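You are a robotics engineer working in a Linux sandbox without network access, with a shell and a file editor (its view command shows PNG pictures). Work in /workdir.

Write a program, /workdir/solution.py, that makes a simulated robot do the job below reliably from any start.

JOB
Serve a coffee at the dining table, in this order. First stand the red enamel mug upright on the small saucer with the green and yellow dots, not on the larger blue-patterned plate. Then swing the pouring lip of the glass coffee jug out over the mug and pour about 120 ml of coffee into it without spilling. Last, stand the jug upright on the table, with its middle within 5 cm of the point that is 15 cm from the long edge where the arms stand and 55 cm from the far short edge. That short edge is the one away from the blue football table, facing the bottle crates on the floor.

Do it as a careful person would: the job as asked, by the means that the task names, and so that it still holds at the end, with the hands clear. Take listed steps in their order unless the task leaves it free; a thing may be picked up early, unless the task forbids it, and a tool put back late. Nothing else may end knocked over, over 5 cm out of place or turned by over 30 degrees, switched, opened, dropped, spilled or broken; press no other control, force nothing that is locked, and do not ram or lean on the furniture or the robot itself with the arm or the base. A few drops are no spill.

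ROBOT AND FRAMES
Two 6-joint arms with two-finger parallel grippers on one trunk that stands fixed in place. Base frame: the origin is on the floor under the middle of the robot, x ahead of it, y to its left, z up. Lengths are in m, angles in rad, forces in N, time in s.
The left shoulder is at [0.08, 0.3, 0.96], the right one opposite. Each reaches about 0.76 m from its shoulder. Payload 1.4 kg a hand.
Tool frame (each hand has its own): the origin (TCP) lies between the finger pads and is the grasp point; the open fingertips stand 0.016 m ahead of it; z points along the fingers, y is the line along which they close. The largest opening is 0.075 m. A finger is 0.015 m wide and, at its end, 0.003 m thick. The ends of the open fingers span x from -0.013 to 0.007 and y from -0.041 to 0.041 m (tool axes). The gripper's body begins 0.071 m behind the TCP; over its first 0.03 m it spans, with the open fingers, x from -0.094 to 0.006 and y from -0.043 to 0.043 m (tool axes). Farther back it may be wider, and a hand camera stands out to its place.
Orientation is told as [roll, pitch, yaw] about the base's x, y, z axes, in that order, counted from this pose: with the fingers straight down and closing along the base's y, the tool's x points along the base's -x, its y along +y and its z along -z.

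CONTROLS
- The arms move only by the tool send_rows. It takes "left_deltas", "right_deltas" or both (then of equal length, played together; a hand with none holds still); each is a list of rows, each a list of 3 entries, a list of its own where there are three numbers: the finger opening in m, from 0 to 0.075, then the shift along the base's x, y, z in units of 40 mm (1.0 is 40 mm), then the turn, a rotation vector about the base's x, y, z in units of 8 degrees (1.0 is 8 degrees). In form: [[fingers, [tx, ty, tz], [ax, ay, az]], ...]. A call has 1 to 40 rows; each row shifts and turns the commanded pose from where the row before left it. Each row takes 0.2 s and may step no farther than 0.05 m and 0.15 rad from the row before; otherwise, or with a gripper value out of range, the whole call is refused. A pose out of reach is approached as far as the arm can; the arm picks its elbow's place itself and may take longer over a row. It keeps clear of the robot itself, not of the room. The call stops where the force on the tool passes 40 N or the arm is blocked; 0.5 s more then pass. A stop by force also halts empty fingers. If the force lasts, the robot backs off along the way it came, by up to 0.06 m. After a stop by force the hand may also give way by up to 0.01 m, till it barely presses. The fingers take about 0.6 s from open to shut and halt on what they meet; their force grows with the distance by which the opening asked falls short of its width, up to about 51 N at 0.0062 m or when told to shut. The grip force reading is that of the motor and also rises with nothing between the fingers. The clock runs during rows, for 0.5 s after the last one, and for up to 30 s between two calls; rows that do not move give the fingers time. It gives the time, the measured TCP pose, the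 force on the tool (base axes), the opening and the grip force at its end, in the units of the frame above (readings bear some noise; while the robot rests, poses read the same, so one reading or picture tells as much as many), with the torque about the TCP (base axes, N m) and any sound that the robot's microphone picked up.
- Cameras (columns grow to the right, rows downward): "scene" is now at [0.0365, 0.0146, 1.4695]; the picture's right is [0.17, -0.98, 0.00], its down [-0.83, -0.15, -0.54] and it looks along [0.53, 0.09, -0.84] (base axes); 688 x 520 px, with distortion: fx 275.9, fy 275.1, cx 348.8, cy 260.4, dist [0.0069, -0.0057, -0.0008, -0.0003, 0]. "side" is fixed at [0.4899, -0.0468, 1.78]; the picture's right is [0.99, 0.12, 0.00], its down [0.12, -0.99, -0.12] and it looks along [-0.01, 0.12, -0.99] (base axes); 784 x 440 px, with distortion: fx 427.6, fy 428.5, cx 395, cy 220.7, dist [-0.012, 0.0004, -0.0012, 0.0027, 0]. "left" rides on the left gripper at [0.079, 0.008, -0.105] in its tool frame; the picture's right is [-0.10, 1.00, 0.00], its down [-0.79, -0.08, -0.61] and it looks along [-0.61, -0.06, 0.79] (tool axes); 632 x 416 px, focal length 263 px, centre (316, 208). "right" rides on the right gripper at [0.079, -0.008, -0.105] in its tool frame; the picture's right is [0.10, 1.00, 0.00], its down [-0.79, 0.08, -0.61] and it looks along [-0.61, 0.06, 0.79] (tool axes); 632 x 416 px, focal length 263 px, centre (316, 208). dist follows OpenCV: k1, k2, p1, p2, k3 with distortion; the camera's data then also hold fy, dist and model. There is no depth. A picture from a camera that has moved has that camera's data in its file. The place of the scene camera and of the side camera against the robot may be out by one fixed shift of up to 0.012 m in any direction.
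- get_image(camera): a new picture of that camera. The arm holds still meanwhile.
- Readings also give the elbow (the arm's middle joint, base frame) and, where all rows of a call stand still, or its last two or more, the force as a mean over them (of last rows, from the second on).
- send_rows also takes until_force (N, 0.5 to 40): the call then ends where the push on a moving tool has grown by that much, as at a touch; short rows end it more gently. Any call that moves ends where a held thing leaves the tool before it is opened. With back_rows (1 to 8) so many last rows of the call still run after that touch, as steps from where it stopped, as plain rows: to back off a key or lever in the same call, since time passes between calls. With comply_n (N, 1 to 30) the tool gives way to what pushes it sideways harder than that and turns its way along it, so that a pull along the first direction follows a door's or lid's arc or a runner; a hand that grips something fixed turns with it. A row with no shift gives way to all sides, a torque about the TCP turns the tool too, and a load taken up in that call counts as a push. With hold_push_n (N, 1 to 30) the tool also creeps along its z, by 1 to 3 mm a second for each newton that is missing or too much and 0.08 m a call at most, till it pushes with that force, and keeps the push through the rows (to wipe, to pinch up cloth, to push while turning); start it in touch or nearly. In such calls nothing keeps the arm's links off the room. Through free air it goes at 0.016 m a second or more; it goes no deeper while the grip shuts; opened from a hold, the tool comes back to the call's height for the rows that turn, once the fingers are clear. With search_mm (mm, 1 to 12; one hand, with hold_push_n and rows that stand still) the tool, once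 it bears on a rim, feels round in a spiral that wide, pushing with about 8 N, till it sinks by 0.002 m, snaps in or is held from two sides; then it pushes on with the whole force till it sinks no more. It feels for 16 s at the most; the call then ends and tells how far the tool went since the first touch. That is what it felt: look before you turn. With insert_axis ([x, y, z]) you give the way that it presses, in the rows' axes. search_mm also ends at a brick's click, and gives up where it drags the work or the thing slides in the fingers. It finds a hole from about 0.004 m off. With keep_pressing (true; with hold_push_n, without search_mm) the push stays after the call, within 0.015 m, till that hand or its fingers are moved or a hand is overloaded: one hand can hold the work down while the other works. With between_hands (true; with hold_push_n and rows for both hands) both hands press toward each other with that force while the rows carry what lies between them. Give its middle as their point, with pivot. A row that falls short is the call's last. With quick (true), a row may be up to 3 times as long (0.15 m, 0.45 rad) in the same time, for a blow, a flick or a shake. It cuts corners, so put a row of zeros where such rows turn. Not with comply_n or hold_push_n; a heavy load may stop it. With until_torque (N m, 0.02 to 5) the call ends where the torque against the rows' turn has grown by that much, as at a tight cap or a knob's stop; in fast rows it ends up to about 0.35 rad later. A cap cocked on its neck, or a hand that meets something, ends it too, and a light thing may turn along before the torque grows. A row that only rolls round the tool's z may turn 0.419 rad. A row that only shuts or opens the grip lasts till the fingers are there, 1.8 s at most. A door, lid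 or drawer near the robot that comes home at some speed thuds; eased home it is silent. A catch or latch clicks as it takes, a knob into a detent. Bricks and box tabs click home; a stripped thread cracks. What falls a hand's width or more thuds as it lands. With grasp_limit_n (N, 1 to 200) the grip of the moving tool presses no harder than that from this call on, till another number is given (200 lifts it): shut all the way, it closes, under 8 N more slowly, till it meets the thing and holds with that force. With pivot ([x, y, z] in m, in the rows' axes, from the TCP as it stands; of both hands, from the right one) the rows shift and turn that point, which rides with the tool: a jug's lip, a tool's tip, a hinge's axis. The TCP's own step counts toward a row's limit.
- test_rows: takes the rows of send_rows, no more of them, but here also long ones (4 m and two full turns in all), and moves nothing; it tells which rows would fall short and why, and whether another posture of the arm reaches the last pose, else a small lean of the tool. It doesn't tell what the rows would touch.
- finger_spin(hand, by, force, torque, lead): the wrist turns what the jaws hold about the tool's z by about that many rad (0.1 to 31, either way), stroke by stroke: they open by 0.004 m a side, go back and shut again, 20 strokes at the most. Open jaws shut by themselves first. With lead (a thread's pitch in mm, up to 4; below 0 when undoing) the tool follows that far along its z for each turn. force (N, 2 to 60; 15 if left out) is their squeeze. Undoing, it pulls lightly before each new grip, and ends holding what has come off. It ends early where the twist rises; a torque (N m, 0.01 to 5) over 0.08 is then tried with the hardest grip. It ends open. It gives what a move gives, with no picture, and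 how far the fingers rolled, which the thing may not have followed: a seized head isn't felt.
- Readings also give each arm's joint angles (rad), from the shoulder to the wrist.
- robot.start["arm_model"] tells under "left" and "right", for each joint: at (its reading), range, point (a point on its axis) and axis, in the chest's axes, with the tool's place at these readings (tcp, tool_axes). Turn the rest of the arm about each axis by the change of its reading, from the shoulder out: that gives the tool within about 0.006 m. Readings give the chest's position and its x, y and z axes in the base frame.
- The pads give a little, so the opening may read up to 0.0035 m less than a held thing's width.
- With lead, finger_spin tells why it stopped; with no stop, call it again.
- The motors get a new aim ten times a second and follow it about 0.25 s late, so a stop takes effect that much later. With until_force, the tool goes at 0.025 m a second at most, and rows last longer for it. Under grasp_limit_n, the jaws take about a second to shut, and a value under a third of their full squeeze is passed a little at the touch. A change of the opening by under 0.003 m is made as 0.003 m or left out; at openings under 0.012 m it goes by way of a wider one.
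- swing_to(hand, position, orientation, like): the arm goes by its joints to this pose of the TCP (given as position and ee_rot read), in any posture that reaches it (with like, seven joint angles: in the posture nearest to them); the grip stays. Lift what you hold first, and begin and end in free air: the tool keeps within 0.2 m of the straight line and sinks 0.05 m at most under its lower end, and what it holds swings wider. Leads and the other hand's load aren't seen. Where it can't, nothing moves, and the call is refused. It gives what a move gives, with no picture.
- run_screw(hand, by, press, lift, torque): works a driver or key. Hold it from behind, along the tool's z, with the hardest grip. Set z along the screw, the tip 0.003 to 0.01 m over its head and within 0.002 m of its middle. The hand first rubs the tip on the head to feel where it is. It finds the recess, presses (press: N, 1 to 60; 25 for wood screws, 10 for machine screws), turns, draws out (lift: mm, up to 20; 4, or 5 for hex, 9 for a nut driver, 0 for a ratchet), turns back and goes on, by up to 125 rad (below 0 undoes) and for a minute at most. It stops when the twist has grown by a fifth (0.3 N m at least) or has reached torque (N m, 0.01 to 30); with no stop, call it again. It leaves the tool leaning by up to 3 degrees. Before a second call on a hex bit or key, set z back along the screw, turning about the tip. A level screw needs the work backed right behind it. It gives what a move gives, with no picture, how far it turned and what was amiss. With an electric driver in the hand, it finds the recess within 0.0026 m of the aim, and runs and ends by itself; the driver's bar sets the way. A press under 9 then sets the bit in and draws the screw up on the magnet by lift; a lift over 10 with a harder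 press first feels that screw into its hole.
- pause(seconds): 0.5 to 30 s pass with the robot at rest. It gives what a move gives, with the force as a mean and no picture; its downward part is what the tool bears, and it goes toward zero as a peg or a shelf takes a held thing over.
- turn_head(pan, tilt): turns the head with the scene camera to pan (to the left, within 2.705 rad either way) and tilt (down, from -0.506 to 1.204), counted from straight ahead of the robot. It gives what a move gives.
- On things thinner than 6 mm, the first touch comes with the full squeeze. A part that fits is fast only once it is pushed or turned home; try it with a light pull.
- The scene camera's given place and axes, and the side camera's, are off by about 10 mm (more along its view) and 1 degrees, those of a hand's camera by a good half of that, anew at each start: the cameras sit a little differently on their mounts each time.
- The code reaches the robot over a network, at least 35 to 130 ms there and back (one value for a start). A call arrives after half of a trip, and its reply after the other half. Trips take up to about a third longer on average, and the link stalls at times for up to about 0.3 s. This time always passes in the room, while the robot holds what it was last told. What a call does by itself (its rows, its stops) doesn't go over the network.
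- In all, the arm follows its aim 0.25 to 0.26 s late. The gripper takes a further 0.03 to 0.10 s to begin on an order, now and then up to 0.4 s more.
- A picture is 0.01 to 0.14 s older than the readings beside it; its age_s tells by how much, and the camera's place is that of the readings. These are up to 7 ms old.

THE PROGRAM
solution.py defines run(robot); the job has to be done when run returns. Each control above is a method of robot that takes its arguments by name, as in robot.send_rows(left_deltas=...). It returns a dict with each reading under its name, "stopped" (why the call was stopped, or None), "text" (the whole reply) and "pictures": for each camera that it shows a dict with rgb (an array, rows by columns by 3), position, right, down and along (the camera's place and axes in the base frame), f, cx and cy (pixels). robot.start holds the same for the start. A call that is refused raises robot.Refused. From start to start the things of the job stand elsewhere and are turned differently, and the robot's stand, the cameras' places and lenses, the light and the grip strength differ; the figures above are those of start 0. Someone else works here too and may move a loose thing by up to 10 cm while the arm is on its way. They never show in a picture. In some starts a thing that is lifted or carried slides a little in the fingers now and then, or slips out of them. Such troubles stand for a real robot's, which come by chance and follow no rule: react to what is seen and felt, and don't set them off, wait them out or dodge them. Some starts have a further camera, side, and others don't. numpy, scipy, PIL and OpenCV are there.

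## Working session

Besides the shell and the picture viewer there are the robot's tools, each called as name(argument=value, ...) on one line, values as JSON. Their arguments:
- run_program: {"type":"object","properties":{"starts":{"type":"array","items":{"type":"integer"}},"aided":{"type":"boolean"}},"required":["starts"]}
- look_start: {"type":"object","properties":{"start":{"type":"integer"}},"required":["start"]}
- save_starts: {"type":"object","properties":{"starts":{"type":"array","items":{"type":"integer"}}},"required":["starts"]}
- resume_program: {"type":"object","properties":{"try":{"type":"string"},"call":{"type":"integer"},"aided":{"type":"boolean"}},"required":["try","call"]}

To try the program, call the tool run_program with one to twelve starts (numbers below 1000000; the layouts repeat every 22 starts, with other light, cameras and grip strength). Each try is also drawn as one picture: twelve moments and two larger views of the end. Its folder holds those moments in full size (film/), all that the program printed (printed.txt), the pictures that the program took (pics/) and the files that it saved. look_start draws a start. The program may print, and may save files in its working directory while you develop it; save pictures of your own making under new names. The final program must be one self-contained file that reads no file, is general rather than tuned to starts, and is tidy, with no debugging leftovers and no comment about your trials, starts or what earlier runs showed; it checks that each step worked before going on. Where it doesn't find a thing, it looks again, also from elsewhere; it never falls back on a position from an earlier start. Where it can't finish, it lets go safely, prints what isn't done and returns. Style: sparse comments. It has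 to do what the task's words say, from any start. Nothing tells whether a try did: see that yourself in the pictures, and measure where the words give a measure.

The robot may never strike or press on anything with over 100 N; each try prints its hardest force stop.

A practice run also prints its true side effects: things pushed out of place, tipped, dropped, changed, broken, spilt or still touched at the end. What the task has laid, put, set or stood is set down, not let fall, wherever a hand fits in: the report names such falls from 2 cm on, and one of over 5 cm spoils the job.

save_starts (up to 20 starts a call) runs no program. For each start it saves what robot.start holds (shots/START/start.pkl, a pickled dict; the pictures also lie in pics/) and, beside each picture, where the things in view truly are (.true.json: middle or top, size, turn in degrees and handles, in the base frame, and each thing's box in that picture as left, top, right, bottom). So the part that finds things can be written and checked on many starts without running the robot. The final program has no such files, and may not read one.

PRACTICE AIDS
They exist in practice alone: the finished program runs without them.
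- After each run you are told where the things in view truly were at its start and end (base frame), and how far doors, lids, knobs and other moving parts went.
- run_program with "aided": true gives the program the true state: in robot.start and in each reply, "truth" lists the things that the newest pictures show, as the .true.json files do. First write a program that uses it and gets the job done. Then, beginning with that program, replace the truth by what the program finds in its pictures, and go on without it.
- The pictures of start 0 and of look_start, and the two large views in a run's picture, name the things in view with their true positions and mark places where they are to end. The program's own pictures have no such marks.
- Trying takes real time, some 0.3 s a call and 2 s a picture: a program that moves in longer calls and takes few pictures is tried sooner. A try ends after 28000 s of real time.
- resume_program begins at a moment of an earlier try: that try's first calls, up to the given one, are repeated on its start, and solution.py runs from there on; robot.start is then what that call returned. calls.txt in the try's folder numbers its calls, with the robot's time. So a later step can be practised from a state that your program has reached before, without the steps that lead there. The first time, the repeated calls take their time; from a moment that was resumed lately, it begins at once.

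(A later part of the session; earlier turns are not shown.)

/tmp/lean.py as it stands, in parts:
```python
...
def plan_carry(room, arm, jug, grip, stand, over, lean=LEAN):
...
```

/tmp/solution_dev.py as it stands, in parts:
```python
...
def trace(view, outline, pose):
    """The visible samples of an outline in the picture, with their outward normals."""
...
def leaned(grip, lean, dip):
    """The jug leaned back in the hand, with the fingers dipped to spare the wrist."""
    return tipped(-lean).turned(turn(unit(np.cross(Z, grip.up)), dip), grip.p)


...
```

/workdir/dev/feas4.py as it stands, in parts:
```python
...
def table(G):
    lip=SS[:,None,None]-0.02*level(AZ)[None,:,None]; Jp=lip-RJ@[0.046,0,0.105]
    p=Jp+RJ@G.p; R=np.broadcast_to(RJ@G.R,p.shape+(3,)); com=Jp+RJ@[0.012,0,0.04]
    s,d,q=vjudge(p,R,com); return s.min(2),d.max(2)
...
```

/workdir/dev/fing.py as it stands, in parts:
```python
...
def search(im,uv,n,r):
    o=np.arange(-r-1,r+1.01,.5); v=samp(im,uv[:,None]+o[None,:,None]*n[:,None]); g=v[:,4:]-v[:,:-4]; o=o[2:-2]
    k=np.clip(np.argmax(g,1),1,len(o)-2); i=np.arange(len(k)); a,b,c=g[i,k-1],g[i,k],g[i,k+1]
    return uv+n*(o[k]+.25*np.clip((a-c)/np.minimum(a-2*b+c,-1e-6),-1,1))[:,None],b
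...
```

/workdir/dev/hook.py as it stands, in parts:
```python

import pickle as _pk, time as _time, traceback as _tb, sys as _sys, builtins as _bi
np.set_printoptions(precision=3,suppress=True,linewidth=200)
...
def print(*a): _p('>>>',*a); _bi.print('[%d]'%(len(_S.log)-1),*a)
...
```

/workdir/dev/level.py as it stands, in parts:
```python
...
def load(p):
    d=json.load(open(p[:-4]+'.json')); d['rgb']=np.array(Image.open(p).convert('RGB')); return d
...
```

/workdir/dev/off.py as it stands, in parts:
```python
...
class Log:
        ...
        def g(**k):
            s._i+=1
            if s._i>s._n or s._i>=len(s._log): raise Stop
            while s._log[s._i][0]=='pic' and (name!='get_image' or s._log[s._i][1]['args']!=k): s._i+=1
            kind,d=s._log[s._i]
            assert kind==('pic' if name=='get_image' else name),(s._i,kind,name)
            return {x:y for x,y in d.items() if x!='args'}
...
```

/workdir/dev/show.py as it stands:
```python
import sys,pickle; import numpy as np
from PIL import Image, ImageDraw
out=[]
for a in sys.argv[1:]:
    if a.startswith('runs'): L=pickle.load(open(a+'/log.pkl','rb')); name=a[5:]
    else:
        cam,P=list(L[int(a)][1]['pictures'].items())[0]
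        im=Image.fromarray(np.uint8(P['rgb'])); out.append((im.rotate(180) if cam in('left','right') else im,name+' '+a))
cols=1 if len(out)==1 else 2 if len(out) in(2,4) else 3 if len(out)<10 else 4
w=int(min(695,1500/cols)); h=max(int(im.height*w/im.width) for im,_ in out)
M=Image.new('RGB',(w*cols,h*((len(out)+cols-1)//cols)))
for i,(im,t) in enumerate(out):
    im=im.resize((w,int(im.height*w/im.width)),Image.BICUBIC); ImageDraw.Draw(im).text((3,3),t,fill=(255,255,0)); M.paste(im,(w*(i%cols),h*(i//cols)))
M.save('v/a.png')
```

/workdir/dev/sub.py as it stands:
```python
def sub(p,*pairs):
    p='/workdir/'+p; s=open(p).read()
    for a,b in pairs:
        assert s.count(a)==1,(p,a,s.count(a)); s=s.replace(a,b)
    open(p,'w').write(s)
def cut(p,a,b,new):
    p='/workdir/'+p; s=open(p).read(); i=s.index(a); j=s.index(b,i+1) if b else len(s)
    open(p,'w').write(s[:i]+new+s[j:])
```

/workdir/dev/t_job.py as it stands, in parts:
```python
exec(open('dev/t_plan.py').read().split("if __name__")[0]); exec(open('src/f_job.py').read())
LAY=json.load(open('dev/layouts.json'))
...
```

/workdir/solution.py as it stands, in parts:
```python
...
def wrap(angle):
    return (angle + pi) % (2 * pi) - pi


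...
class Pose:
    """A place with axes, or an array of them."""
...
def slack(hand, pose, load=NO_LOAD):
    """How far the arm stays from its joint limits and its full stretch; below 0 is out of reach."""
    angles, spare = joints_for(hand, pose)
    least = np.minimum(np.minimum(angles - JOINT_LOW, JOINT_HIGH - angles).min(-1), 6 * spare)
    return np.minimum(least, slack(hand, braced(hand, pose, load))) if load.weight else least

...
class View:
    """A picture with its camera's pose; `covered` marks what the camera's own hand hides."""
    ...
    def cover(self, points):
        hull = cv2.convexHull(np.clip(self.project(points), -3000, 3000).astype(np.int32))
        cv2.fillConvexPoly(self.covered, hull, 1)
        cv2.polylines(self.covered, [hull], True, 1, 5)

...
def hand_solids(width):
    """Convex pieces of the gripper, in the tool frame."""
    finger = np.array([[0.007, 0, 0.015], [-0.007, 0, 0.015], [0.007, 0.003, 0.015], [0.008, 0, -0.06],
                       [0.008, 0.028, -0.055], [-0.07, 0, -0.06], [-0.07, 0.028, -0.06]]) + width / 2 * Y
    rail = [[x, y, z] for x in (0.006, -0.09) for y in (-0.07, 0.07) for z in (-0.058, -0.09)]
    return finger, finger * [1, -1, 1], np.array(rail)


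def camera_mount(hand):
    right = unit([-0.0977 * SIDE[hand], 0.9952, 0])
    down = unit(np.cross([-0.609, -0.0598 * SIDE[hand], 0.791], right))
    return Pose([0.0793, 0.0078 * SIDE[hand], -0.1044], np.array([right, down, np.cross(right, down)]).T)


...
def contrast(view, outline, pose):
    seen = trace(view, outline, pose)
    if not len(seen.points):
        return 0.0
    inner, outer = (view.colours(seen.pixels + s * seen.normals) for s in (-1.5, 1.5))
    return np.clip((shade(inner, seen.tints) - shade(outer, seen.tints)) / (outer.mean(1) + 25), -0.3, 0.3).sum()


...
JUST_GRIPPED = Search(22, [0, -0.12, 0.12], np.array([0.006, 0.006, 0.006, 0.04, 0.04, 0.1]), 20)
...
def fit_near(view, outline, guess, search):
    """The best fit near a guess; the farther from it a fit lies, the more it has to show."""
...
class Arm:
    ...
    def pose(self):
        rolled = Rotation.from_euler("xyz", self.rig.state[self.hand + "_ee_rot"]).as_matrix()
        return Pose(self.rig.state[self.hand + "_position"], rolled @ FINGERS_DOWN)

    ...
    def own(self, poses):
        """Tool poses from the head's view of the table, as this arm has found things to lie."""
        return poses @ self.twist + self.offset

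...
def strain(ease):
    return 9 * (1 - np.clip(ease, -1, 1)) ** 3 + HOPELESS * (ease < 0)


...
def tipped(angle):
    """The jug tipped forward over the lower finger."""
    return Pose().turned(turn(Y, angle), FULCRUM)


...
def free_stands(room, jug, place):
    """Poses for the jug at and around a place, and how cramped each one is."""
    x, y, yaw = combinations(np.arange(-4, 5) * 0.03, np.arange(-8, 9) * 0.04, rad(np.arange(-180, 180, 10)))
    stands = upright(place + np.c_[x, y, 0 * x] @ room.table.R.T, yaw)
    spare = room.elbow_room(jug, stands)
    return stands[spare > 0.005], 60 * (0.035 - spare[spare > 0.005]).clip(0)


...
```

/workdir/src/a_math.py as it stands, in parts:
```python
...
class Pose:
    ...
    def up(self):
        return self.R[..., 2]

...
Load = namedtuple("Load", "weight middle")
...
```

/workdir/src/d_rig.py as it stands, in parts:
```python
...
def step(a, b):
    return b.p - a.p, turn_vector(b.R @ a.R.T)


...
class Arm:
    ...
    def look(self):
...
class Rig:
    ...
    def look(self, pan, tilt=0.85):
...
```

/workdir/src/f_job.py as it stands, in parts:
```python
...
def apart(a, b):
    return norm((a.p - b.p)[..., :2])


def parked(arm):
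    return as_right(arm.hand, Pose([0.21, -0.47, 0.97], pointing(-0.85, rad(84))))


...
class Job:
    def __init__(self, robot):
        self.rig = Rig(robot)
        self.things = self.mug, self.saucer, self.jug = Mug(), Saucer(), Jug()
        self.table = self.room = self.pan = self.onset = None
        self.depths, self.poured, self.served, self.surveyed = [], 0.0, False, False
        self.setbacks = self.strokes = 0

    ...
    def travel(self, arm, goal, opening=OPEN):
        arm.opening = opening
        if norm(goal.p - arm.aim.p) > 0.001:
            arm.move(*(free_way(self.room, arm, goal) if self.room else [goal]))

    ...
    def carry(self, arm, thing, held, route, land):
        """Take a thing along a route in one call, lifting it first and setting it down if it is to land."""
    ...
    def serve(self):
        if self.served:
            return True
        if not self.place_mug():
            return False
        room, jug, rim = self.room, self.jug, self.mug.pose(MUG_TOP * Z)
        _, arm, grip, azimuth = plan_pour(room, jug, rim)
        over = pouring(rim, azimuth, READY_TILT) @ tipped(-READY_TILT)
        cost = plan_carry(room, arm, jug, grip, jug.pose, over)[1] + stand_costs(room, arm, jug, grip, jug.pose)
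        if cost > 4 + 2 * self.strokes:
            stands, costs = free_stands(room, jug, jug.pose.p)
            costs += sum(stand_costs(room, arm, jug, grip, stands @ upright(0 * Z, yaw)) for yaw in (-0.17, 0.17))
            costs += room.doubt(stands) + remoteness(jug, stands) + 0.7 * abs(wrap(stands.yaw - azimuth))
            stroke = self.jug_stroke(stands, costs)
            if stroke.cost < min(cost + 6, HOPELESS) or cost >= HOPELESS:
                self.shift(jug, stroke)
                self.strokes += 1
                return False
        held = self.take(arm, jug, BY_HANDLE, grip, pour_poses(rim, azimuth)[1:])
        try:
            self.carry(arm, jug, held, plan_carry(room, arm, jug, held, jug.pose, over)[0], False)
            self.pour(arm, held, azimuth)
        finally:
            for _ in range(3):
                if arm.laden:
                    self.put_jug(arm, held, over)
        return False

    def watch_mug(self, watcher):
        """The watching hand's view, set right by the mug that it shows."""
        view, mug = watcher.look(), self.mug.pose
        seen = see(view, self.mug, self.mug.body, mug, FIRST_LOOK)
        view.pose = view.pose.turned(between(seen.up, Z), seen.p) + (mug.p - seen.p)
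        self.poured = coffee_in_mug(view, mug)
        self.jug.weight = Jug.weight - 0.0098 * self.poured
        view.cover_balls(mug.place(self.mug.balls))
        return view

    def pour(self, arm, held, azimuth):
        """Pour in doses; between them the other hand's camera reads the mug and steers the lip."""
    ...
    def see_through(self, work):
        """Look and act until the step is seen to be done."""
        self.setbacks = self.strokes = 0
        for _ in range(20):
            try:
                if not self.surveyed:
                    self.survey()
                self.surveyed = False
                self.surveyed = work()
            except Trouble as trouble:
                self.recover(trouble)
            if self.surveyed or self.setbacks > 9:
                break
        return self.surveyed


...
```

```bash
cd /workdir && for r in 082 083 084 085 088; do echo "== $r"; tail -22 runs/${r}_*/solution.py | cut -c1-220; cat runs/${r}_*/printed.txt | cut -c1-200; done; cat dev/t_margin.py | head -30
```

```text
== 082
import pickle
def run(robot):
    rows=pickle.load(open('/workdir/dev/rows.pkl','rb')); out=[]
    quick=rows[:4]+[[a[0],[x+y for x,y in zip(a[1],b[1])],[x+y for x,y in zip(a[2],b[2])]] for a,b in zip(rows[4:14:2],rows[5:14:2])]
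    r=robot.send_rows(right_deltas=quick,quick=True); print(r['time'],r['right_width'],r['stopped']); last=None
    for i in range(45):
        p=robot.get_image(camera='right'); out.append(('pic',dict(p)))
        j=[(t['centre'],t['yaw'],t['tilt']) for t in p.get('truth',[]) if t['name']=='coffee jug']
        if j!=last: print(i,j)
        last=j
    r=robot.pause(seconds=0.5); print(r['time'],r['right_width'])
    pickle.dump(out,open('log.pkl','wb'))
169.4 0.0258 stopped in row 9 (right hand): the arm was blocked; the commanded pose is now the measured one
0 [([0.634, -0.346, 0.839], -12.0, 24)]
174.7 0.0258
== 083
import pickle
def run(robot):
    rows=pickle.load(open('/workdir/dev/rows.pkl','rb')); out=[]
    quick=rows[:4]+[[0,[0,0,1.2],[0,0,0]]]
    r=robot.send_rows(right_deltas=quick); print(r['time'],r['right_width'],r['stopped']); last=None
    for i in range(30):
        p=robot.get_image(camera='right'); out.append(('pic',dict(p)))
        j=[(t['centre'],t['yaw'],t['tilt']) for t in p.get('truth',[]) if t['name']=='coffee jug']
        if j!=last: print(i,j)
        last=j
    r=robot.pause(seconds=0.5); print(r['time'],r['right_width'])
    pickle.dump(out,open('log.pkl','wb'))
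168.6 0.0151 stopped in row 5 (right hand): the arm was blocked; the commanded pose is now the measured one
0 [([0.663, -0.403, 0.816], 4.0, 6)]
1 [([0.663, -0.403, 0.816], 4.0, 5)]
172.2 0.0151
== 084
import pickle
def run(robot):
    rows=pickle.load(open('/workdir/dev/rows.pkl','rb')); out=[]
    quick=rows[:9]
    r=robot.send_rows(right_deltas=quick); print(r['time'],r['right_width'],r['stopped']); last=None
    for i in range(30):
        p=robot.get_image(camera='right'); out.append(('pic',dict(p)))
        j=[(t['centre'],t['yaw'],t['tilt']) for t in p.get('truth',[]) if t['name']=='coffee jug']
        if j!=last: print(i,j)
        last=j
    r=robot.pause(seconds=0.5); print(r['time'],r['right_width'])
    pickle.dump(out,open('log.pkl','wb'))
168.7 0.0151 None
0 [([0.673, -0.393, 0.849], 3.0, 13)]
172.3 0.0151
== 085
import pickle
def run(robot):
    k=pickle.load(open('/workdir/dev/rows.pkl','rb')); h=list(k)[0][:-7]
    r=robot.send_rows(**k); p=robot.get_image(camera=h); pickle.dump([0,('pic',dict(p))],open('log.pkl','wb'))
    print(r[h+'_width'],[(t['centre'],t['yaw'],t['tilt']) for t in r.get('truth',[]) if t['name']=='coffee jug'],r['stopped'])
0.0252 [([0.485, -0.138, 0.939], -40.0, 64)] None
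== 088
import pickle
def run(robot):
    k=pickle.load(open('/workdir/dev/rows.pkl','rb')); h=list(k)[0][:-7]
    r=robot.send_rows(**k); p=robot.get_image(camera=h); pickle.dump([0,('pic',dict(p))],open('log.pkl','wb'))
    print(r[h+'_width'],[(t['centre'],t['yaw'],t['tilt']) for t in r.get('truth',[]) if t['name']=='coffee jug'],r['stopped'])
0.036 [([0.673, -0.283, 0.812], -41.0, 0)] None
exec(open('dev/off.py').read())
import re
res={m:[] for m in (0.0,0.004,0.008,0.014)}
for r in sorted(glob.glob('runs/06[457]_*')):
    L=pickle.load(open(r+'/log.pkl','rb')); tr=open(r+'/trace.txt').read()
    T={}
    for k,d in L:
        for t in d.get('truth',[]) or []: T.setdefault(t['name']+str(np.round(t.get('centre',[0]),1)),t)
    others=np.array([t['centre'] for t in T.values() if t['name'] not in('enamel mug','painted saucer','coffee jug','dining table') and 'centre' in t])
    j=job_at(r,13+0) if 0 else None
    m=re.search(r'\[(\d+) \d+s\] survey',tr); n=int(m.group(1))
    try: j=job_at(r,n)
    except Exception as e: print(r,e); continue
    if not j.room: continue
    for m in re.finditer(r'\[(\d+) \d+s\] survey mug\((.*?)\) saucer\((.*?)\) jug\((.*?)\)',tr):
        n=int(m.group(1))
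        for th,s in zip(j.things,m.groups()[1:]):
            s=s.split(); th.pose=upright([float(x) for x in s[:3]],rad(float(s[3][1:])))
        if L[n][0]!='pic': continue
        for mg in res:
            v=View(L[n][1]['pictures']['scene']); v.pose=v.pose@j.rig.head_mount
            for a in j.rig.arms: v.cover_balls(arm_balls(a.hand,parked(a))+[0,0,0,0.015])
            balls=np.vstack([t.pose.place(t.balls) for t in j.things]); v.cover_balls(balls+[0,0,0,mg])
            rr,g,b=tones(v,j.table)
            f=np.float32(cv2.blur(np.hypot((g-0.55*rr-0.45*b)/0.08,(rr-b)/0.22),(3,3))>1); f=cv2.morphologyEx(f,cv2.MORPH_OPEN,np.ones((3,3)))
            cells=j.room.corner+0.01*np.moveaxis(np.indices((105,165,1)),0,-1)[:,:,0]; top=j.table(cells)
            solid=(probe(v,f,top)>0.5)&(abs(cells[...,:2])<TABLE_HALF-0.03).all(-1); solid=binary_opening(solid,np.ones((2,2)))&(top[...,0]>TRUNK_FRONT)
            p=top[solid]; near=np.array([norm((p-t.pose.p)[:,:2]) for t in j.things]); d=norm((p[:,None]-others[None])[...,:2]).min(1)
            bad=(near.min(0)<0.17)&(d>0.11)
            res[mg].append((r[5:],n,int(bad.sum()),np.bincount(near.argmin(0)[bad],minlength=3)))
```

```bash
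cd /workdir && python dev/level.py 099 2>&1 | tail -13
```

```text
099_start204 112_left.png q 0.75 ml 116
099_start205 111_left.png q 0.73 ml 116
099_start206 112_left.png q 0.71 ml 123
099_start207 129_left.png q 0.74 ml 124
Traceback (most recent call last):
  File "/workdir/dev/level.py", line 14, in <module>
    p=pics[idx[-1]]; d=load(p); v=S.View(d)
           ~~~^^^^
IndexError: list index out of range
```

```bash
cd /workdir && python dev/show.py runs/089_start149 1 runs/091_start149 1 runs/085_start149 1 runs/086_start149 1 runs/087_start90 1 runs/077_start160 14; cat dev/replay.py dev/res.py dev/rp.sh | cut -c1-220
```

```text
class Replay:
    def __init__(s,robot,run,n):
        s._r=robot; s._log=_pk.load(open('/workdir/'+run+'/log.pkl','rb')); s._n=n; s._i=0; s.start=s._log[0][1]; s.Refused=robot.Refused
    def __getattr__(s,name):
        def g(**k):
            s._i+=1
            if s._i>s._n: return getattr(s._r,name)(**k)
            kind,d=s._log[s._i]
            assert kind==('pic' if name=='get_image' else name),(s._i,kind,name)
            if name=='send_rows':
                for key in k:
                    a,b=[np.array([[r[0],*r[1],*r[2]] for r in x[key]]) for x in (k,d['args'])]
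                    if a.shape!=b.shape or abs(a-b).max()>0.02: _bi.print('replay differs at',s._i)
            return {x:y for x,y in d.items() if x!='args'}
        return g
_ARGS=open('/workdir/dev/replay.txt').read().split('\n')
_run2=run
def run(robot):
    r,n=_ARGS[0].split(); _run2(Replay(robot,r,int(n)))
import sys,re
for run in sys.argv[1:]:
    tr=open(run+'/trace.txt').read().split('\n')
    n=lambda s:sum(s in l for l in tr)
    print(run[5:],'shifts',n(' shift '),'lips',n('  lip '),'minq',min(float(x) for l in tr for x in re.findall(r' q(\d\.\d+)',l) if 'table' not in l),[l[:120] for l in tr if '!!' in l and 'left the tool' not in l])
cd /workdir; printf '%s %s\n%s\n' "$1" "$2" "$4" > dev/replay.txt; ./mk dev/hook.py dev/replay.py $3
```

View /workdir/v/a.png

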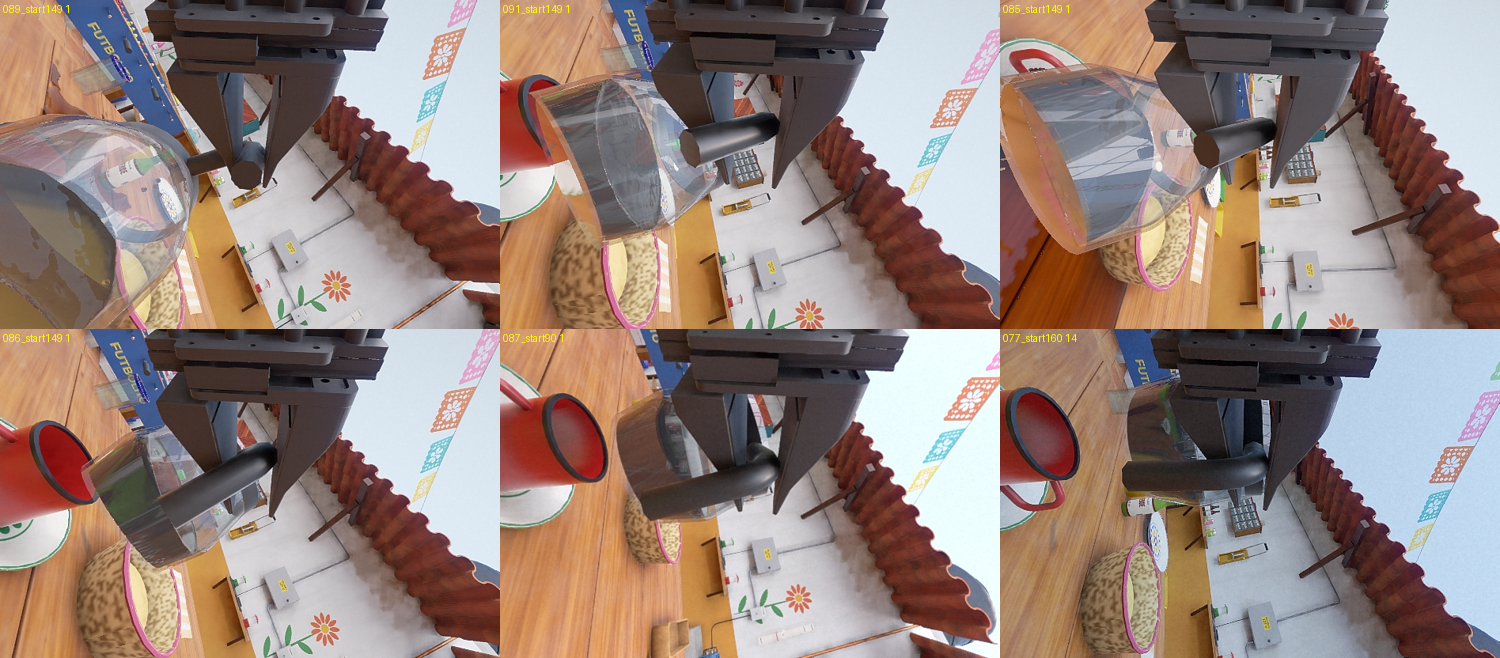

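```bash
cd /workdir && diff <(cat src/[a-f]_*.py) solution.py && echo same && cat > dev/t_flip.py <<'E'
exec(open('dev/off.py').read())
def held_state(r,n):
    os.environ['OLD']=r
    G={}; exec(open('dev/off.py').read(),G); K={}
    tk=G['Job'].take
    def take(j,a,*x):
        K['held']=h=tk(j,a,*x); K['arm']=a; return h
    G['Job'].take=take; G['job_at'](r,n); a=K['arm']; h=K['held']
    return a.hand,Pose(a.mount.p,a.mount.R),Pose(h.p,h.R),a.gripped
def view_of(d,hand,mount):
    v=View(d['pictures'][hand]); v.hand=v.pose@camera_mount(hand).inverse; v.pose=v.hand@mount
    for s in hand_solids(d[hand+'_width']): v.cover(v.hand(s))
    return v
out=[]
for base,n,benches in (('075_start149',96,[('089_start149',1),('091_start149',1),('085_start149',1),('086_start149',1)]),('076_start160',79,[('077_start160',i) for i in (1,3,5,9,14)])):
    hand,mount,held,w0=held_state('runs/'+base,n)
    for b,i in benches:
        d=pickle.load(open('runs/'+b+'/log.pkl','rb'))[i][1]; out.append((b,i,hand,mount,held,w0,d))
        v=view_of(d,hand,mount); exp=v.hand@held.inverse
        c=[contrast(v,jug_handle,exp@tipped(a)) for a in rad(np.arange(-4,70,2))]
        print(b,i,'dw %.1f'%(1e3*(d[hand+'_width']-w0)),'best',-4+2*int(np.argmax(c)),'%.1f'%max(c),'max<=12: %.1f'%max(c[:9]),'fit %.2f'%fit_near(v,jug_handle,exp@tipped(50*max(0,d[hand+'_width']-w0)),JUST_GRIPPED).quality)
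pickle.dump([(b,i,h,(m.p,m.R),(g.p,g.R),w,d) for b,i,h,m,g,w,d in out],open('dev/flips.pkl','wb'))
E
timeout 500 python dev/t_flip.py 2>&1 | tail -20
```

```text
same
the mug is not where it was expected
the right arm stopped: stopped in row 18 (right hand): the held thing left the tool; the commanded pose is now the measured one
Traceback (most recent call last):
  File "/workdir/dev/t_flip.py", line 19, in <module>
    v=view_of(d,hand,mount); exp=v.hand@held.inverse
  File "/workdir/dev/t_flip.py", line 12, in view_of
    for s in hand_solids(d[hand+'_width']): v.cover(v.hand(s))
                         ~^^^^^^^^^^^^^^^
KeyError: 'right_width'
```

```bash
cd /workdir && python - <<'E'
exec(open('dev/sub.py').read())
sub('dev/t_flip.py',("[1]; out.append(","[1]; d[hand+'_width']={'089':.0157,'091':.0281,'085':.0252,'086':.0241}.get(b[:3],.0151 if i<4 else .0166); out.append("))
E
timeout 500 python dev/t_flip.py 2>&1 | tail -12
```

```text
the mug is not where it was expected
the right arm stopped: stopped in row 18 (right hand): the held thing left the tool; the commanded pose is now the measured one
089_start149 1 dw 0.6 best 24 0.7 max<=12: 0.4 fit 0.17
091_start149 1 dw 13.0 best 56 1.2 max<=12: 0.3 fit 0.34
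085_start149 1 dw 10.1 best 36 1.2 max<=12: 0.2 fit 0.19
086_start149 1 dw 9.0 best 20 1.4 max<=12: 0.6 fit 0.19
the mug is not where it was expected
077_start160 1 dw 0.0 best 0 3.1 max<=12: 3.1 fit 0.52
077_start160 3 dw 0.0 best 0 2.8 max<=12: 2.8 fit 0.47
077_start160 5 dw 1.5 best 26 0.5 max<=12: 0.2 fit 0.53
077_start160 9 dw 1.5 best 60 0.6 max<=12: 0.2 fit 0.47
077_start160 14 dw 1.5 best 24 0.5 max<=12: 0.5 fit 0.41
```

```bash
cd /workdir && python - <<'E'
import glob,re,numpy as np
R=[]
for r in sorted(glob.glob('runs/*/trace.txt')):
    if int(r[5:8])<55 or 76<int(r[5:8])<96: continue
    L=open(r).read().split('\n'); az=None
    for i,l in enumerate(L):
        m=re.search(r'plan \w+ cost \S+ az (-?\d+)',l)
        if m: az=np.radians(int(m[1]))
        m=re.search(r'took jug (\w+) w ([\d.]+)',l)
        if m and float(m[2])>0.011 and i+1<len(L):
            c=re.search(r'carried \w+ w ([\d.]+) err \[(.*?)\] \[(.*?)\] gap (\d+) F \[(.*?)\]',L[i+1])
            if c:
                e=np.array(c[2].split(),float); t=np.array(c[3].split(),float)
                R.append((t@[-np.sin(az),np.cos(az),0],e[2],1e3*(float(c[1])-float(m[2])),r[5:-10],m[1],c[5]))
R.sort()
print(len(R)); 
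for x in R[:22]: print('%.1f z%.0f dw%.1f'%x[:3],*x[3:])
a=np.array([x[:2] for x in R if abs(x[2])<1]); print(len(a),a.mean(0),a.std(0),a.min(0),a.max(0))
E
```

```text
204
-7.7 z28 dw-1.5 075_start149 right -1.4, -2.7, -3.1
-7.6 z24 dw0.0 069_start90 right 4.0, 1.3, -6.2
-7.1 z28 dw1.5 076_start160 right -3.1, -3.7, -4.0
-7.0 z22 dw1.4 098_start200 right 3.4, 1.8, -7.5
-3.6 z7 dw10.4 055_start32 right 5.9, 5.8, -10.7
-3.6 z21 dw0.0 065_start73 right 1.1, -0.1, -2.7
-2.8 z8 dw-0.5 065_start74 right 1.9, 1.3, -8.8
-2.8 z12 dw0.0 075_start148 right 3.8, 2.6, -8.0
-2.8 z12 dw0.0 076_start162 right 5.5, 2.4, -8.0
-2.8 z13 dw7.4 076_start161 right -4.1, -3.5, -3.9
-2.8 z15 dw-0.1 064_start56 right -4.3, -5.8, -2.9
-2.8 z15 dw0.3 061_start51 right -1.3, -1.6, -3.0
-2.7 z9 dw4.4 064_start59 right 3.5, 1.6, -8.5
-2.7 z10 dw-0.8 064_start59 right 3.6, 1.6, -7.1
-2.7 z10 dw10.9 061_start47 right 2.8, 2.2, -8.0
-2.7 z11 dw-0.7 073_start127 right -2.5, -4.6, -3.4
-2.7 z11 dw-0.3 067_start83 right -2.6, -2.9, -4.3
-2.7 z13 dw-1.0 055_start39 right 0.9, -0.7, -4.5
-2.7 z13 dw11.7 055_start39 right -1.7, -2.4, -4.0
-2.7 z15 dw0.0 065_start69 right 0.9, 0.7, -4.6
-2.7 z18 dw-0.1 098_start203 right -2.5, -3.7, -4.5
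-2.6 z11 dw0.0 065_start66 right 2.8, 3.1, -7.5
176 [-1.32836941  6.88636364] [0.96827818 5.17518515] [-7.57179649 -5.        ] [ 0.07590997 26.        ]
```

```bash
cd /workdir && python - <<'E'
exec(open('dev/sub.py').read())
sub('src/f_job.py',
("""        self.depths, self.poured, self.served, self.surveyed = [], 0.0, False, False
""","""        self.depths, self.poured, self.served, self.surveyed, self.toppled = [], 0.0, False, False, False
"""),
("""            self.carry(arm, jug, held, plan_carry(room, arm, jug, held, jug.pose, over)[0], False)
            self.pour(arm, held, azimuth)
""","""            route = plan_carry(room, arm, jug, held, jug.pose, over)[0]
            self.carry(arm, jug, held, route, False)
            if self.swung_down(arm, held):
                self.lay_jug(arm, held, route)
            else:
                self.pour(arm, held, azimuth)
"""),
("""    def watch_mug(self, watcher):
""","""    def swung_down(self, arm, held):
        \"\"\"Whether the jug has come to hang by the handle's long bar, which relieves the wrist at the same opening.\"\"\"
        if step(arm.pose, arm.aim)[1] @ (arm.aim @ held.inverse).R[:, 1] < rad(5) or arm.wedged > rad(10):
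            return False
        view = arm.look()
        return fit_near(view, jug_handle, view.hand @ held.inverse, JUST_GRIPPED).quality < 0.26

    def lay_jug(self, arm, held, route):
        \"\"\"Such a jug cannot be stood up. Lay it with its handle leaning inward, lest it roll off the table.\"\"\"
        print("the jug has swung down in the fingers")
        self.toppled, arm.load = True, Load(self.jug.weight / 2, 0 * Z)
        lying = self.jug.pose @ leaned(held, 0, rad(45)) + 0.03 * Z
        self.carry(arm, self.jug, held, [route[len(route) // 2] + 0.05 * Z, lying + 0.05 * Z, lying], True)
        self.travel(arm, parked(arm))

    def watch_mug(self, watcher):
"""),
("if self.surveyed or self.setbacks > 9:","if self.surveyed or self.toppled or self.setbacks > 9:"))
E
sh dev/rp.sh runs/098_start200 77; awk 'length>120' src/*.py | wc -l; grep -n "" runs/098_start200/calls.txt | sed -n 74,80p
```

```text
0
74:74 119.4 s get_image
75:75 121.3 s send_rows
76:76 121.4 s get_image
77:77 128.2 s send_rows
78:78 134.3 s send_rows
79:79 137.5 s send_rows
80:80 137.6 s get_image
```

resume_program(try="098_start200", call=77, aided=true)

```text
start 200: the program ran to its end; ended at 160 s after 5 calls; force stops 0; side effects: coffee maker jug tipped; spilled 226 ml or g; coffee maker jug is still touched; something was spilt; picture: runs/100_start200/film.png
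truly, at the start (base frame, m): enamel mug middle [0.516, 0.253, 0.799], turned -177.0 degrees; painted saucer middle [0.576, -0.089, 0.772], turned -133.0 degrees; coffee jug middle [0.666, -0.274, 0.812], turned -89.0 degrees; dining table top [0.85, -0.15, 0.76], turned 0.0 degrees; four-six domino middle [0.573, -0.525, 0.765], turned 146.0 degrees; blue-rimmed glass middle [0.675, 0.47, 0.818], turned 10.0 degrees; six-six domino middle [0.652, -0.514, 0.765], turned -169.0 degrees; blank-one domino middle [0.578, -0.606, 0.765], turned -111.0 degrees; one-three domino middle [0.66, -0.598, 0.765], turned 95.0 degrees
truly, at the end (base frame, m): enamel mug middle [0.558, -0.094, 0.807], turned 179.0 degrees; painted saucer middle [0.576, -0.089, 0.772], turned -133.0 degrees; coffee jug middle [0.57, -0.35, 0.836], turned -106.0 degrees; dining table top [0.85, -0.15, 0.76], turned 0.0 degrees; four-six domino middle [0.573, -0.525, 0.765], turned 146.0 degrees; blank-two domino middle [0.735, -0.518, 0.765], turned 143.0 degrees; blank-one domino middle [0.578, -0.606, 0.765], turned -111.0 degrees; one-three domino middle [0.66, -0.598, 0.765], turned 95.0 degrees; three-three domino middle [0.814, -0.517, 0.765], turned 149.0 degrees; three-four domino middle [0.736, -0.6, 0.765], turned 100.0 degrees; one-two domino middle [0.586, -0.686, 0.765], turned 72.0 degrees; two-five domino middle [0.663, -0.683, 0.765], turned 116.0 degrees; one-four domino middle [0.815, -0.599, 0.765], turned 102.0 degrees; blank-blank domino middle [0.902, -0.506, 0.765], turned 126.0 degrees; blank-three domino middle [0.735, -0.677, 0.765], turned 155.0 degrees
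[78] the jug has swung down in the fingers
Traceback (most recent call last):
  File "solution.py", line 1710, in run
    try: _run(_S)
         ~~~~^^^^
  File "solution.py", line 1640, in run
    while steps and job.see_through(steps[0][0]):
                    ~~~~~~~~~~~~~~~^^^^^^^^^^^^^
  File "solution.py", line 1628, in see_through
    self.surveyed = work()
                    ~~~~^^
  File "solution.py", line 1489, in serve
    self.lay_jug(arm, held, route)
    ~~~~~~~~~~~~^^^^^^^^^^^^^^^^^^
  File "solution.py", line 1510, in lay_jug
    self.carry(arm, self.jug, held, [route[len(route) // 2] + 0.05 * Z, lying + 0.05 * Z, lying], True)
                                           ~~~^^^^^^^
TypeError: object of type 'Pose' has no len()
[82] END cpu 20 ml [] 0
```

```bash
cd /workdir && python - <<'E'
exec(open('dev/sub.py').read())
sub('src/f_job.py',("[route[len(route) // 2] + 0.05 * Z, lying + 0.05 * Z, lying]","[*route[:4:-2] + 0.04 * Z, lying + 0.05 * Z, lying]"))
E
sh dev/rp.sh runs/098_start200 77; awk 'length>120' src/*.py | wc -l
```

```text
0
```

resume_program(try="098_start200", call=77, aided=true)

```text
start 200: the program ran to its end; ended at 165 s after 5 calls; force stops 0; side effects: coffee maker jug tipped; spilled 347 ml or g; something was spilt; picture: runs/101_start200/film.png
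truly, at the start (base frame, m): enamel mug middle [0.516, 0.253, 0.799], turned -177.0 degrees; painted saucer middle [0.576, -0.089, 0.772], turned -133.0 degrees; coffee jug middle [0.666, -0.274, 0.812], turned -89.0 degrees; dining table top [0.85, -0.15, 0.76], turned 0.0 degrees; four-six domino middle [0.573, -0.525, 0.765], turned 146.0 degrees; blue-rimmed glass middle [0.675, 0.47, 0.818], turned 10.0 degrees; six-six domino middle [0.652, -0.514, 0.765], turned -169.0 degrees; blank-one domino middle [0.578, -0.606, 0.765], turned -111.0 degrees; one-three domino middle [0.66, -0.598, 0.765], turned 95.0 degrees
truly, at the end (base frame, m): enamel mug middle [0.558, -0.094, 0.807], turned 179.0 degrees; painted saucer middle [0.576, -0.089, 0.772], turned -133.0 degrees; coffee jug middle [0.54, -0.411, 0.805], turned -151.0 degrees; dining table top [0.85, -0.15, 0.76], turned 0.0 degrees; four-six domino middle [0.573, -0.525, 0.765], turned 146.0 degrees; blank-one domino middle [0.578, -0.606, 0.765], turned -111.0 degrees
[78] the jug has swung down in the fingers
[82] Not done: the coffee is not poured
[82] Not done: the jug is not in its place
[82] END cpu 21 ml [] 0
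```

```bash
cd /workdir && cat > dev/layold.sh <<'E'
cd /workdir; printf '%s %s\n\n' "$1" "$2" > dev/replay.txt
python - "$1" <<'P'
import sys,re
old=open(sys.argv[1]+'/solution.py').read().split('import pickle as _pk')[0]; new=open('src/f_job.py').read()
m=new[new.index('    def swung_down'):new.index('    def watch_mug')]
old=old.replace('    def watch_mug',m+'    def watch_mug')
old,n=re.subn(r"            self.carry\(arm, jug, held, (plan_carry\(.*?\)\[0\]), False\)\n            self.pour\(arm, held, azimuth\)\n",
 "            route = \\1\n            self.carry(arm, jug, held, route, False)\n            if self.swung_down(arm, held): self.lay_jug(arm, held, route)\n            else: self.pour(arm, held, azimuth)\n",old); print(n)
old=old.replace("or self.setbacks > 9:","or getattr(self,'toppled',0) or self.setbacks > 9:")
open('solution.py','w').write(old+open('dev/hook.py').read()+open('dev/replay.py').read())
P
E
for r in 075_start149 076_start160 069_start90; do grep -A1 "took jug right w 0.01[45]" runs/$r/trace.txt | grep carried | head -1 | cut -c1-60; done; sh dev/layold.sh runs/075_start149 97
```

```text
[97 174s] carried right w 0.0136 err [ 2  0 28] [ 6. -5.  0.
[80 154s] carried right w 0.0166 err [ 2 -1 28] [ 6. -4. -0.
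[74 131s] carried right w 0.015 err [ 5  2 24] [ 5. -6.  0.]
1
```

resume_program(try="075_start149", call=97, aided=true)

```text
start 149: the program crashed; ended at 174 s after 0 calls; force stops 0; side effects: coffee maker jug tipped; spilled 241 ml or g; coffee maker jug is still touched; something was spilt; picture: runs/102_start149/film.png
truly, at the start (base frame, m): enamel mug middle [0.6, 0.158, 0.799], turned -132.0 degrees; painted saucer middle [0.527, -0.032, 0.772], turned -119.0 degrees; coffee jug middle [0.501, -0.272, 0.812], turned 103.0 degrees; dining table top [0.85, -0.2, 0.76], turned 0.0 degrees; blue-rimmed glass middle [0.675, 0.42, 0.818], turned 10.0 degrees; four-six domino middle [0.573, -0.575, 0.765], turned 146.0 degrees; six-six domino middle [0.652, -0.564, 0.765], turned -169.0 degrees; green chilli sauce bottle middle [0.747, 0.13, 0.837], turned -90.0 degrees; palm basket middle [0.747, -0.1, 0.796], turned 0.0 degrees; tostada middle [0.747, -0.1, 0.783], turned 180.0 degrees; tostada middle [0.747, -0.1, 0.779], turned 0.0 degrees; tostada middle [0.747, -0.1, 0.775], turned 36.0 degrees; tostada middle [0.747, -0.1, 0.771], turned -144.0 degrees; blank-one domino middle [0.578, -0.656, 0.765], turned -111.0 degrees; blank-two domino middle [0.735, -0.568, 0.765], turned 143.0 degrees
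truly, at the end (base frame, m): enamel mug middle [0.505, -0.035, 0.807], turned -174.0 degrees; painted saucer middle [0.527, -0.032, 0.772], turned -119.0 degrees; coffee jug middle [0.483, -0.137, 0.955], turned -49.0 degrees; dining table top [0.85, -0.2, 0.76], turned 0.0 degrees; palm basket middle [0.747, -0.1, 0.796], turned 0.0 degrees; tostada middle [0.747, -0.1, 0.783], turned 180.0 degrees; tostada middle [0.747, -0.1, 0.779], turned 0.0 degrees; tostada middle [0.747, -0.1, 0.775], turned 36.0 degrees; tostada middle [0.747, -0.1, 0.771], turned -144.0 degrees; green chilli sauce bottle middle [0.747, 0.13, 0.837], turned -90.0 degrees
Traceback (most recent call last):
  File "solution.py", line 1700, in <module>
    _wrap(Arm,'regain_track',None,lambda a:(a.adrift or norm(a.pose.p-a.aim.p)>0.007) and _p('REGAIN',a.hand,a.adrift,_mm(a.pose.p-a.aim.p),np.round(np.degrees(step(a.aim,a.pose)[1]))))
    ~~~~~^^^^^^^^^^^^^^^^^^^^^^^^^^^^^^^^^^^^^^^^^^^^^^^^^^^^^^^^^^^^^^^^^^^^^^^^^^^^^^^^^^^^^^^^^^^^^^^^^^^^^^^^^^^^^^^^^^^^^^^^^^^^^^^^^^^^^^^^^^^^^^^^^^^^^^^^^^^^^^^^^^^^^^^^^^^^^^^^
  File "solution.py", line 1654, in _wrap
    f=getattr(cls,name) if cls else globals()[name]
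      ~~~~~~~^^^^^^^^^^
AttributeError: type object 'Arm' has no attribute 'regain_track'
```

```bash
cd /workdir && sed -i "s|open('dev/hook.py').read()+open|open('dev/hook.py').read().split(\"_wrap(Arm,'regain\")[0]+open|" dev/layold.sh && sh dev/layold.sh runs/075_start149 97 && python -c "import runpy; runpy.run_path('solution.py')" && echo ok
```

```text
1
ok
```

resume_program(try="075_start149", call=97, aided=true)

```text
start 149: the program ran to its end; ended at 226 s after 6 calls; force stops 0; side effects: none; picture: runs/103_start149/film.png
truly, at the start (base frame, m): enamel mug middle [0.6, 0.158, 0.799], turned -132.0 degrees; painted saucer middle [0.527, -0.032, 0.772], turned -119.0 degrees; coffee jug middle [0.501, -0.272, 0.812], turned 103.0 degrees; dining table top [0.85, -0.2, 0.76], turned 0.0 degrees; blue-rimmed glass middle [0.675, 0.42, 0.818], turned 10.0 degrees; four-six domino middle [0.573, -0.575, 0.765], turned 146.0 degrees; six-six domino middle [0.652, -0.564, 0.765], turned -169.0 degrees; green chilli sauce bottle middle [0.747, 0.13, 0.837], turned -90.0 degrees; palm basket middle [0.747, -0.1, 0.796], turned 0.0 degrees; tostada middle [0.747, -0.1, 0.783], turned 180.0 degrees; tostada middle [0.747, -0.1, 0.779], turned 0.0 degrees; tostada middle [0.747, -0.1, 0.775], turned 36.0 degrees; tostada middle [0.747, -0.1, 0.771], turned -144.0 degrees; blank-one domino middle [0.578, -0.656, 0.765], turned -111.0 degrees; blank-two domino middle [0.735, -0.568, 0.765], turned 143.0 degrees
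truly, at the end (base frame, m): enamel mug middle [0.505, -0.035, 0.807], turned -174.0 degrees; painted saucer middle [0.527, -0.032, 0.772], turned -119.0 degrees; coffee jug middle [0.608, -0.434, 0.812], turned -118.0 degrees; dining table top [0.85, -0.2, 0.76], turned 0.0 degrees; four-six domino middle [0.573, -0.575, 0.765], turned 146.0 degrees; six-six domino middle [0.652, -0.564, 0.765], turned -169.0 degrees; blank-two domino middle [0.735, -0.568, 0.765], turned 143.0 degrees; palm basket middle [0.747, -0.1, 0.796], turned 0.0 degrees; tostada middle [0.747, -0.1, 0.783], turned 180.0 degrees; tostada middle [0.747, -0.1, 0.779], turned 0.0 degrees; tostada middle [0.747, -0.1, 0.775], turned 36.0 degrees; tostada middle [0.747, -0.1, 0.771], turned -144.0 degrees; blank-one domino middle [0.578, -0.656, 0.765], turned -111.0 degrees; one-three domino middle [0.66, -0.648, 0.765], turned 95.0 degrees; three-three domino middle [0.814, -0.567, 0.765], turned 149.0 degrees; three-four domino middle [0.736, -0.65, 0.765], turned 100.0 degrees
[18] the mug is not where it was expected
[60] the right arm stopped: stopped in row 18 (right hand): the held thing left the tool; the commanded pose is now the measured one
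[98] the jug has swung down in the fingers
[103] the right arm fell short with its load
[103] Not done: the coffee is not poured
[103] Not done: the jug is not in its place
[103] END cpu 30 ml [] 0
```

```bash
cd /workdir && tail -12 runs/103_start149/trace.txt | cut -c1-220; python - <<'E'
import pickle
L=pickle.load(open('runs/103_start149/log.pkl','rb'))
for i in range(96,len(L)):
    k,d=L[i]; print(i,k,d.get('time'),d.get('right_width'),d.get('right_position'),[(t['centre'],t['tilt']) for t in d.get('truth',[]) or [] if t['name']=='coffee jug'],[str(d[x])[:200] for x in d if 'reach' in x])
E
python dev/show.py runs/103_start149 98
```

```text
[92 163s]   see jug q0.52 [-1  0  0] y0 t2.9
[94 164s]   see jug q0.49 [ 1  0 -2] y0 t3.7
[96 166s]   see jug q0.48 [-1 -4  2] y2 t2.8
[96 166s] took jug right w 0.0151 off [ 3  2 -3] [ 2. -3. -1.] offset [  2 -15  11]
[97 174s] carried right w 0.0136 err [ 2  0 28] [ 6. -5.  0.] gap 31 F [-1.4, -2.7, -3.1]
[98 174s] >>> the jug has swung down in the fingers
[99 210s] !! [('right', 'row 28 (row 28: joint 6 at its end (1 is at the shoulder); short by 0.017 m and 0.105 rad)')]
[103 226s] carried right w 0.0536 err [  2  -5 -22] [1. 1. 1.] gap 23 F [4.4, -0.6, -3.1]
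[103 226s] >>> the right arm fell short with its load
[103 226s] >>> Not done: the coffee is not poured
[103 226s] >>> Not done: the jug is not in its place
[103 226s] >>> END cpu 30 ml [] 0
96 pic None None None [([0.67, -0.402, 0.813], 0)] []
97 send_rows 174.4 0.0136 [0.4772, -0.155, 1.0388] [([0.483, -0.137, 0.955], 77)] []
98 pic None None None [([0.51, -0.114, 0.955], 24)] []
99 send_rows 210.5 0.0223 [0.6733, -0.425, 0.9654] [([0.643, -0.4, 0.901], 44)] ['row 28 (row 28: joint 6 at its end (1 is at the shoulder); short by 0.017 m and 0.105 rad)']
100 send_rows 214.8 0.0223 [0.6328, -0.4649, 0.9861] [([0.635, -0.415, 0.932], 21)] []
101 send_rows 222.4 0.0215 [0.5579, -0.4158, 0.8786] [([0.618, -0.426, 0.835], 27)] []
102 send_rows 223.9 0.0536 [0.5523, -0.4163, 0.8544] [([0.608, -0.434, 0.812], 0)] []
103 send_rows 226.1 0.0536 [0.5305, -0.3343, 0.8466] [([0.608, -0.434, 0.812], 0)] []
```

View /workdir/runs/103_start149/film.png

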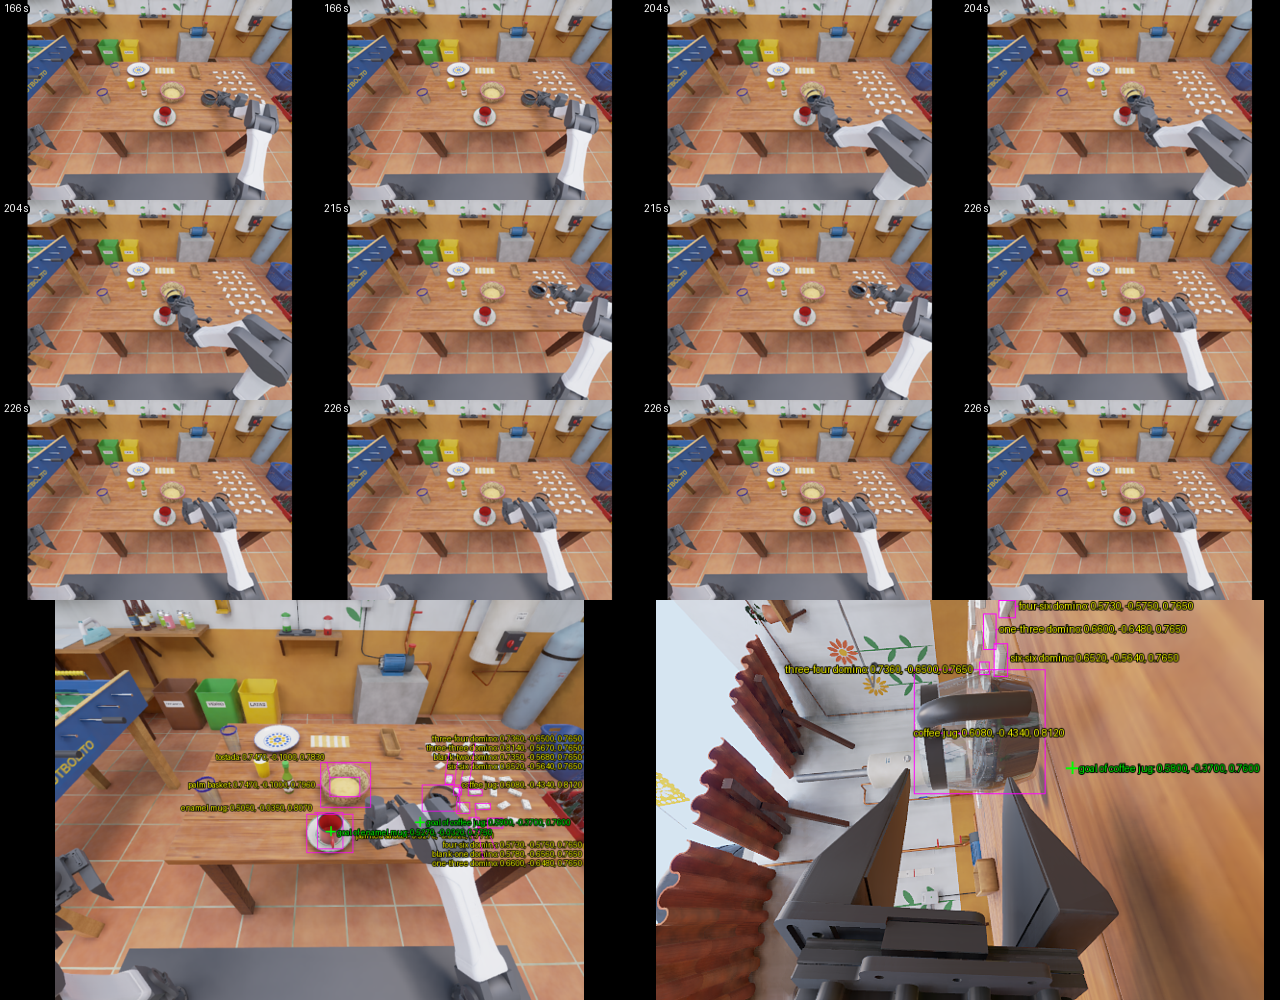

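```bash
cd /workdir && python - <<'E'
exec(open('dev/sub.py').read())
sub('src/f_job.py',
("""            route = plan_carry(room, arm, jug, held, jug.pose, over)[0]
            self.carry(arm, jug, held, route, False)
""","""            self.carry(arm, jug, held, plan_carry(room, arm, jug, held, jug.pose, over)[0], False)
"""),
("self.lay_jug(arm, held, route)","self.lay_jug(arm, held, over)"),
("def lay_jug(self, arm, held, route):","def lay_jug(self, arm, held, over):"),
("""        lying = self.jug.pose @ leaned(held, 0, rad(45)) + 0.03 * Z
        self.carry(arm, self.jug, held, [*route[:4:-2] + 0.04 * Z, lying + 0.05 * Z, lying], True)
""","""        stands, costs = free_stands(self.room, self.jug, self.jug.pose.p)
        lying = stands @ leaned(held, 0, rad(45)) + 0.03 * Z
        costs += 9 * apart(stands, self.jug.pose) + abs(wrap(stands.yaw - over.yaw))
        costs += sum(strain(slack(arm.hand, arm.own(lying @ held) + rise * Z) / 0.2) for rise in (0, 0.1))
        self.carry(arm, self.jug, held, lying[costs.argmin()] + [0.1 * Z, 0 * Z], True)
"""))
s=open('dev/layold.sh').read()
s=s.replace("self.lay_jug(arm, held, route)","self.lay_jug(arm, held, over)"); open('dev/layold.sh','w').write(s)
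E
sh dev/layold.sh runs/076_start160 80; python -c "import runpy; runpy.run_path('solution.py')" && echo ok; awk 'length>120' src/*.py | wc -l
```

```text
1
ok
0
```

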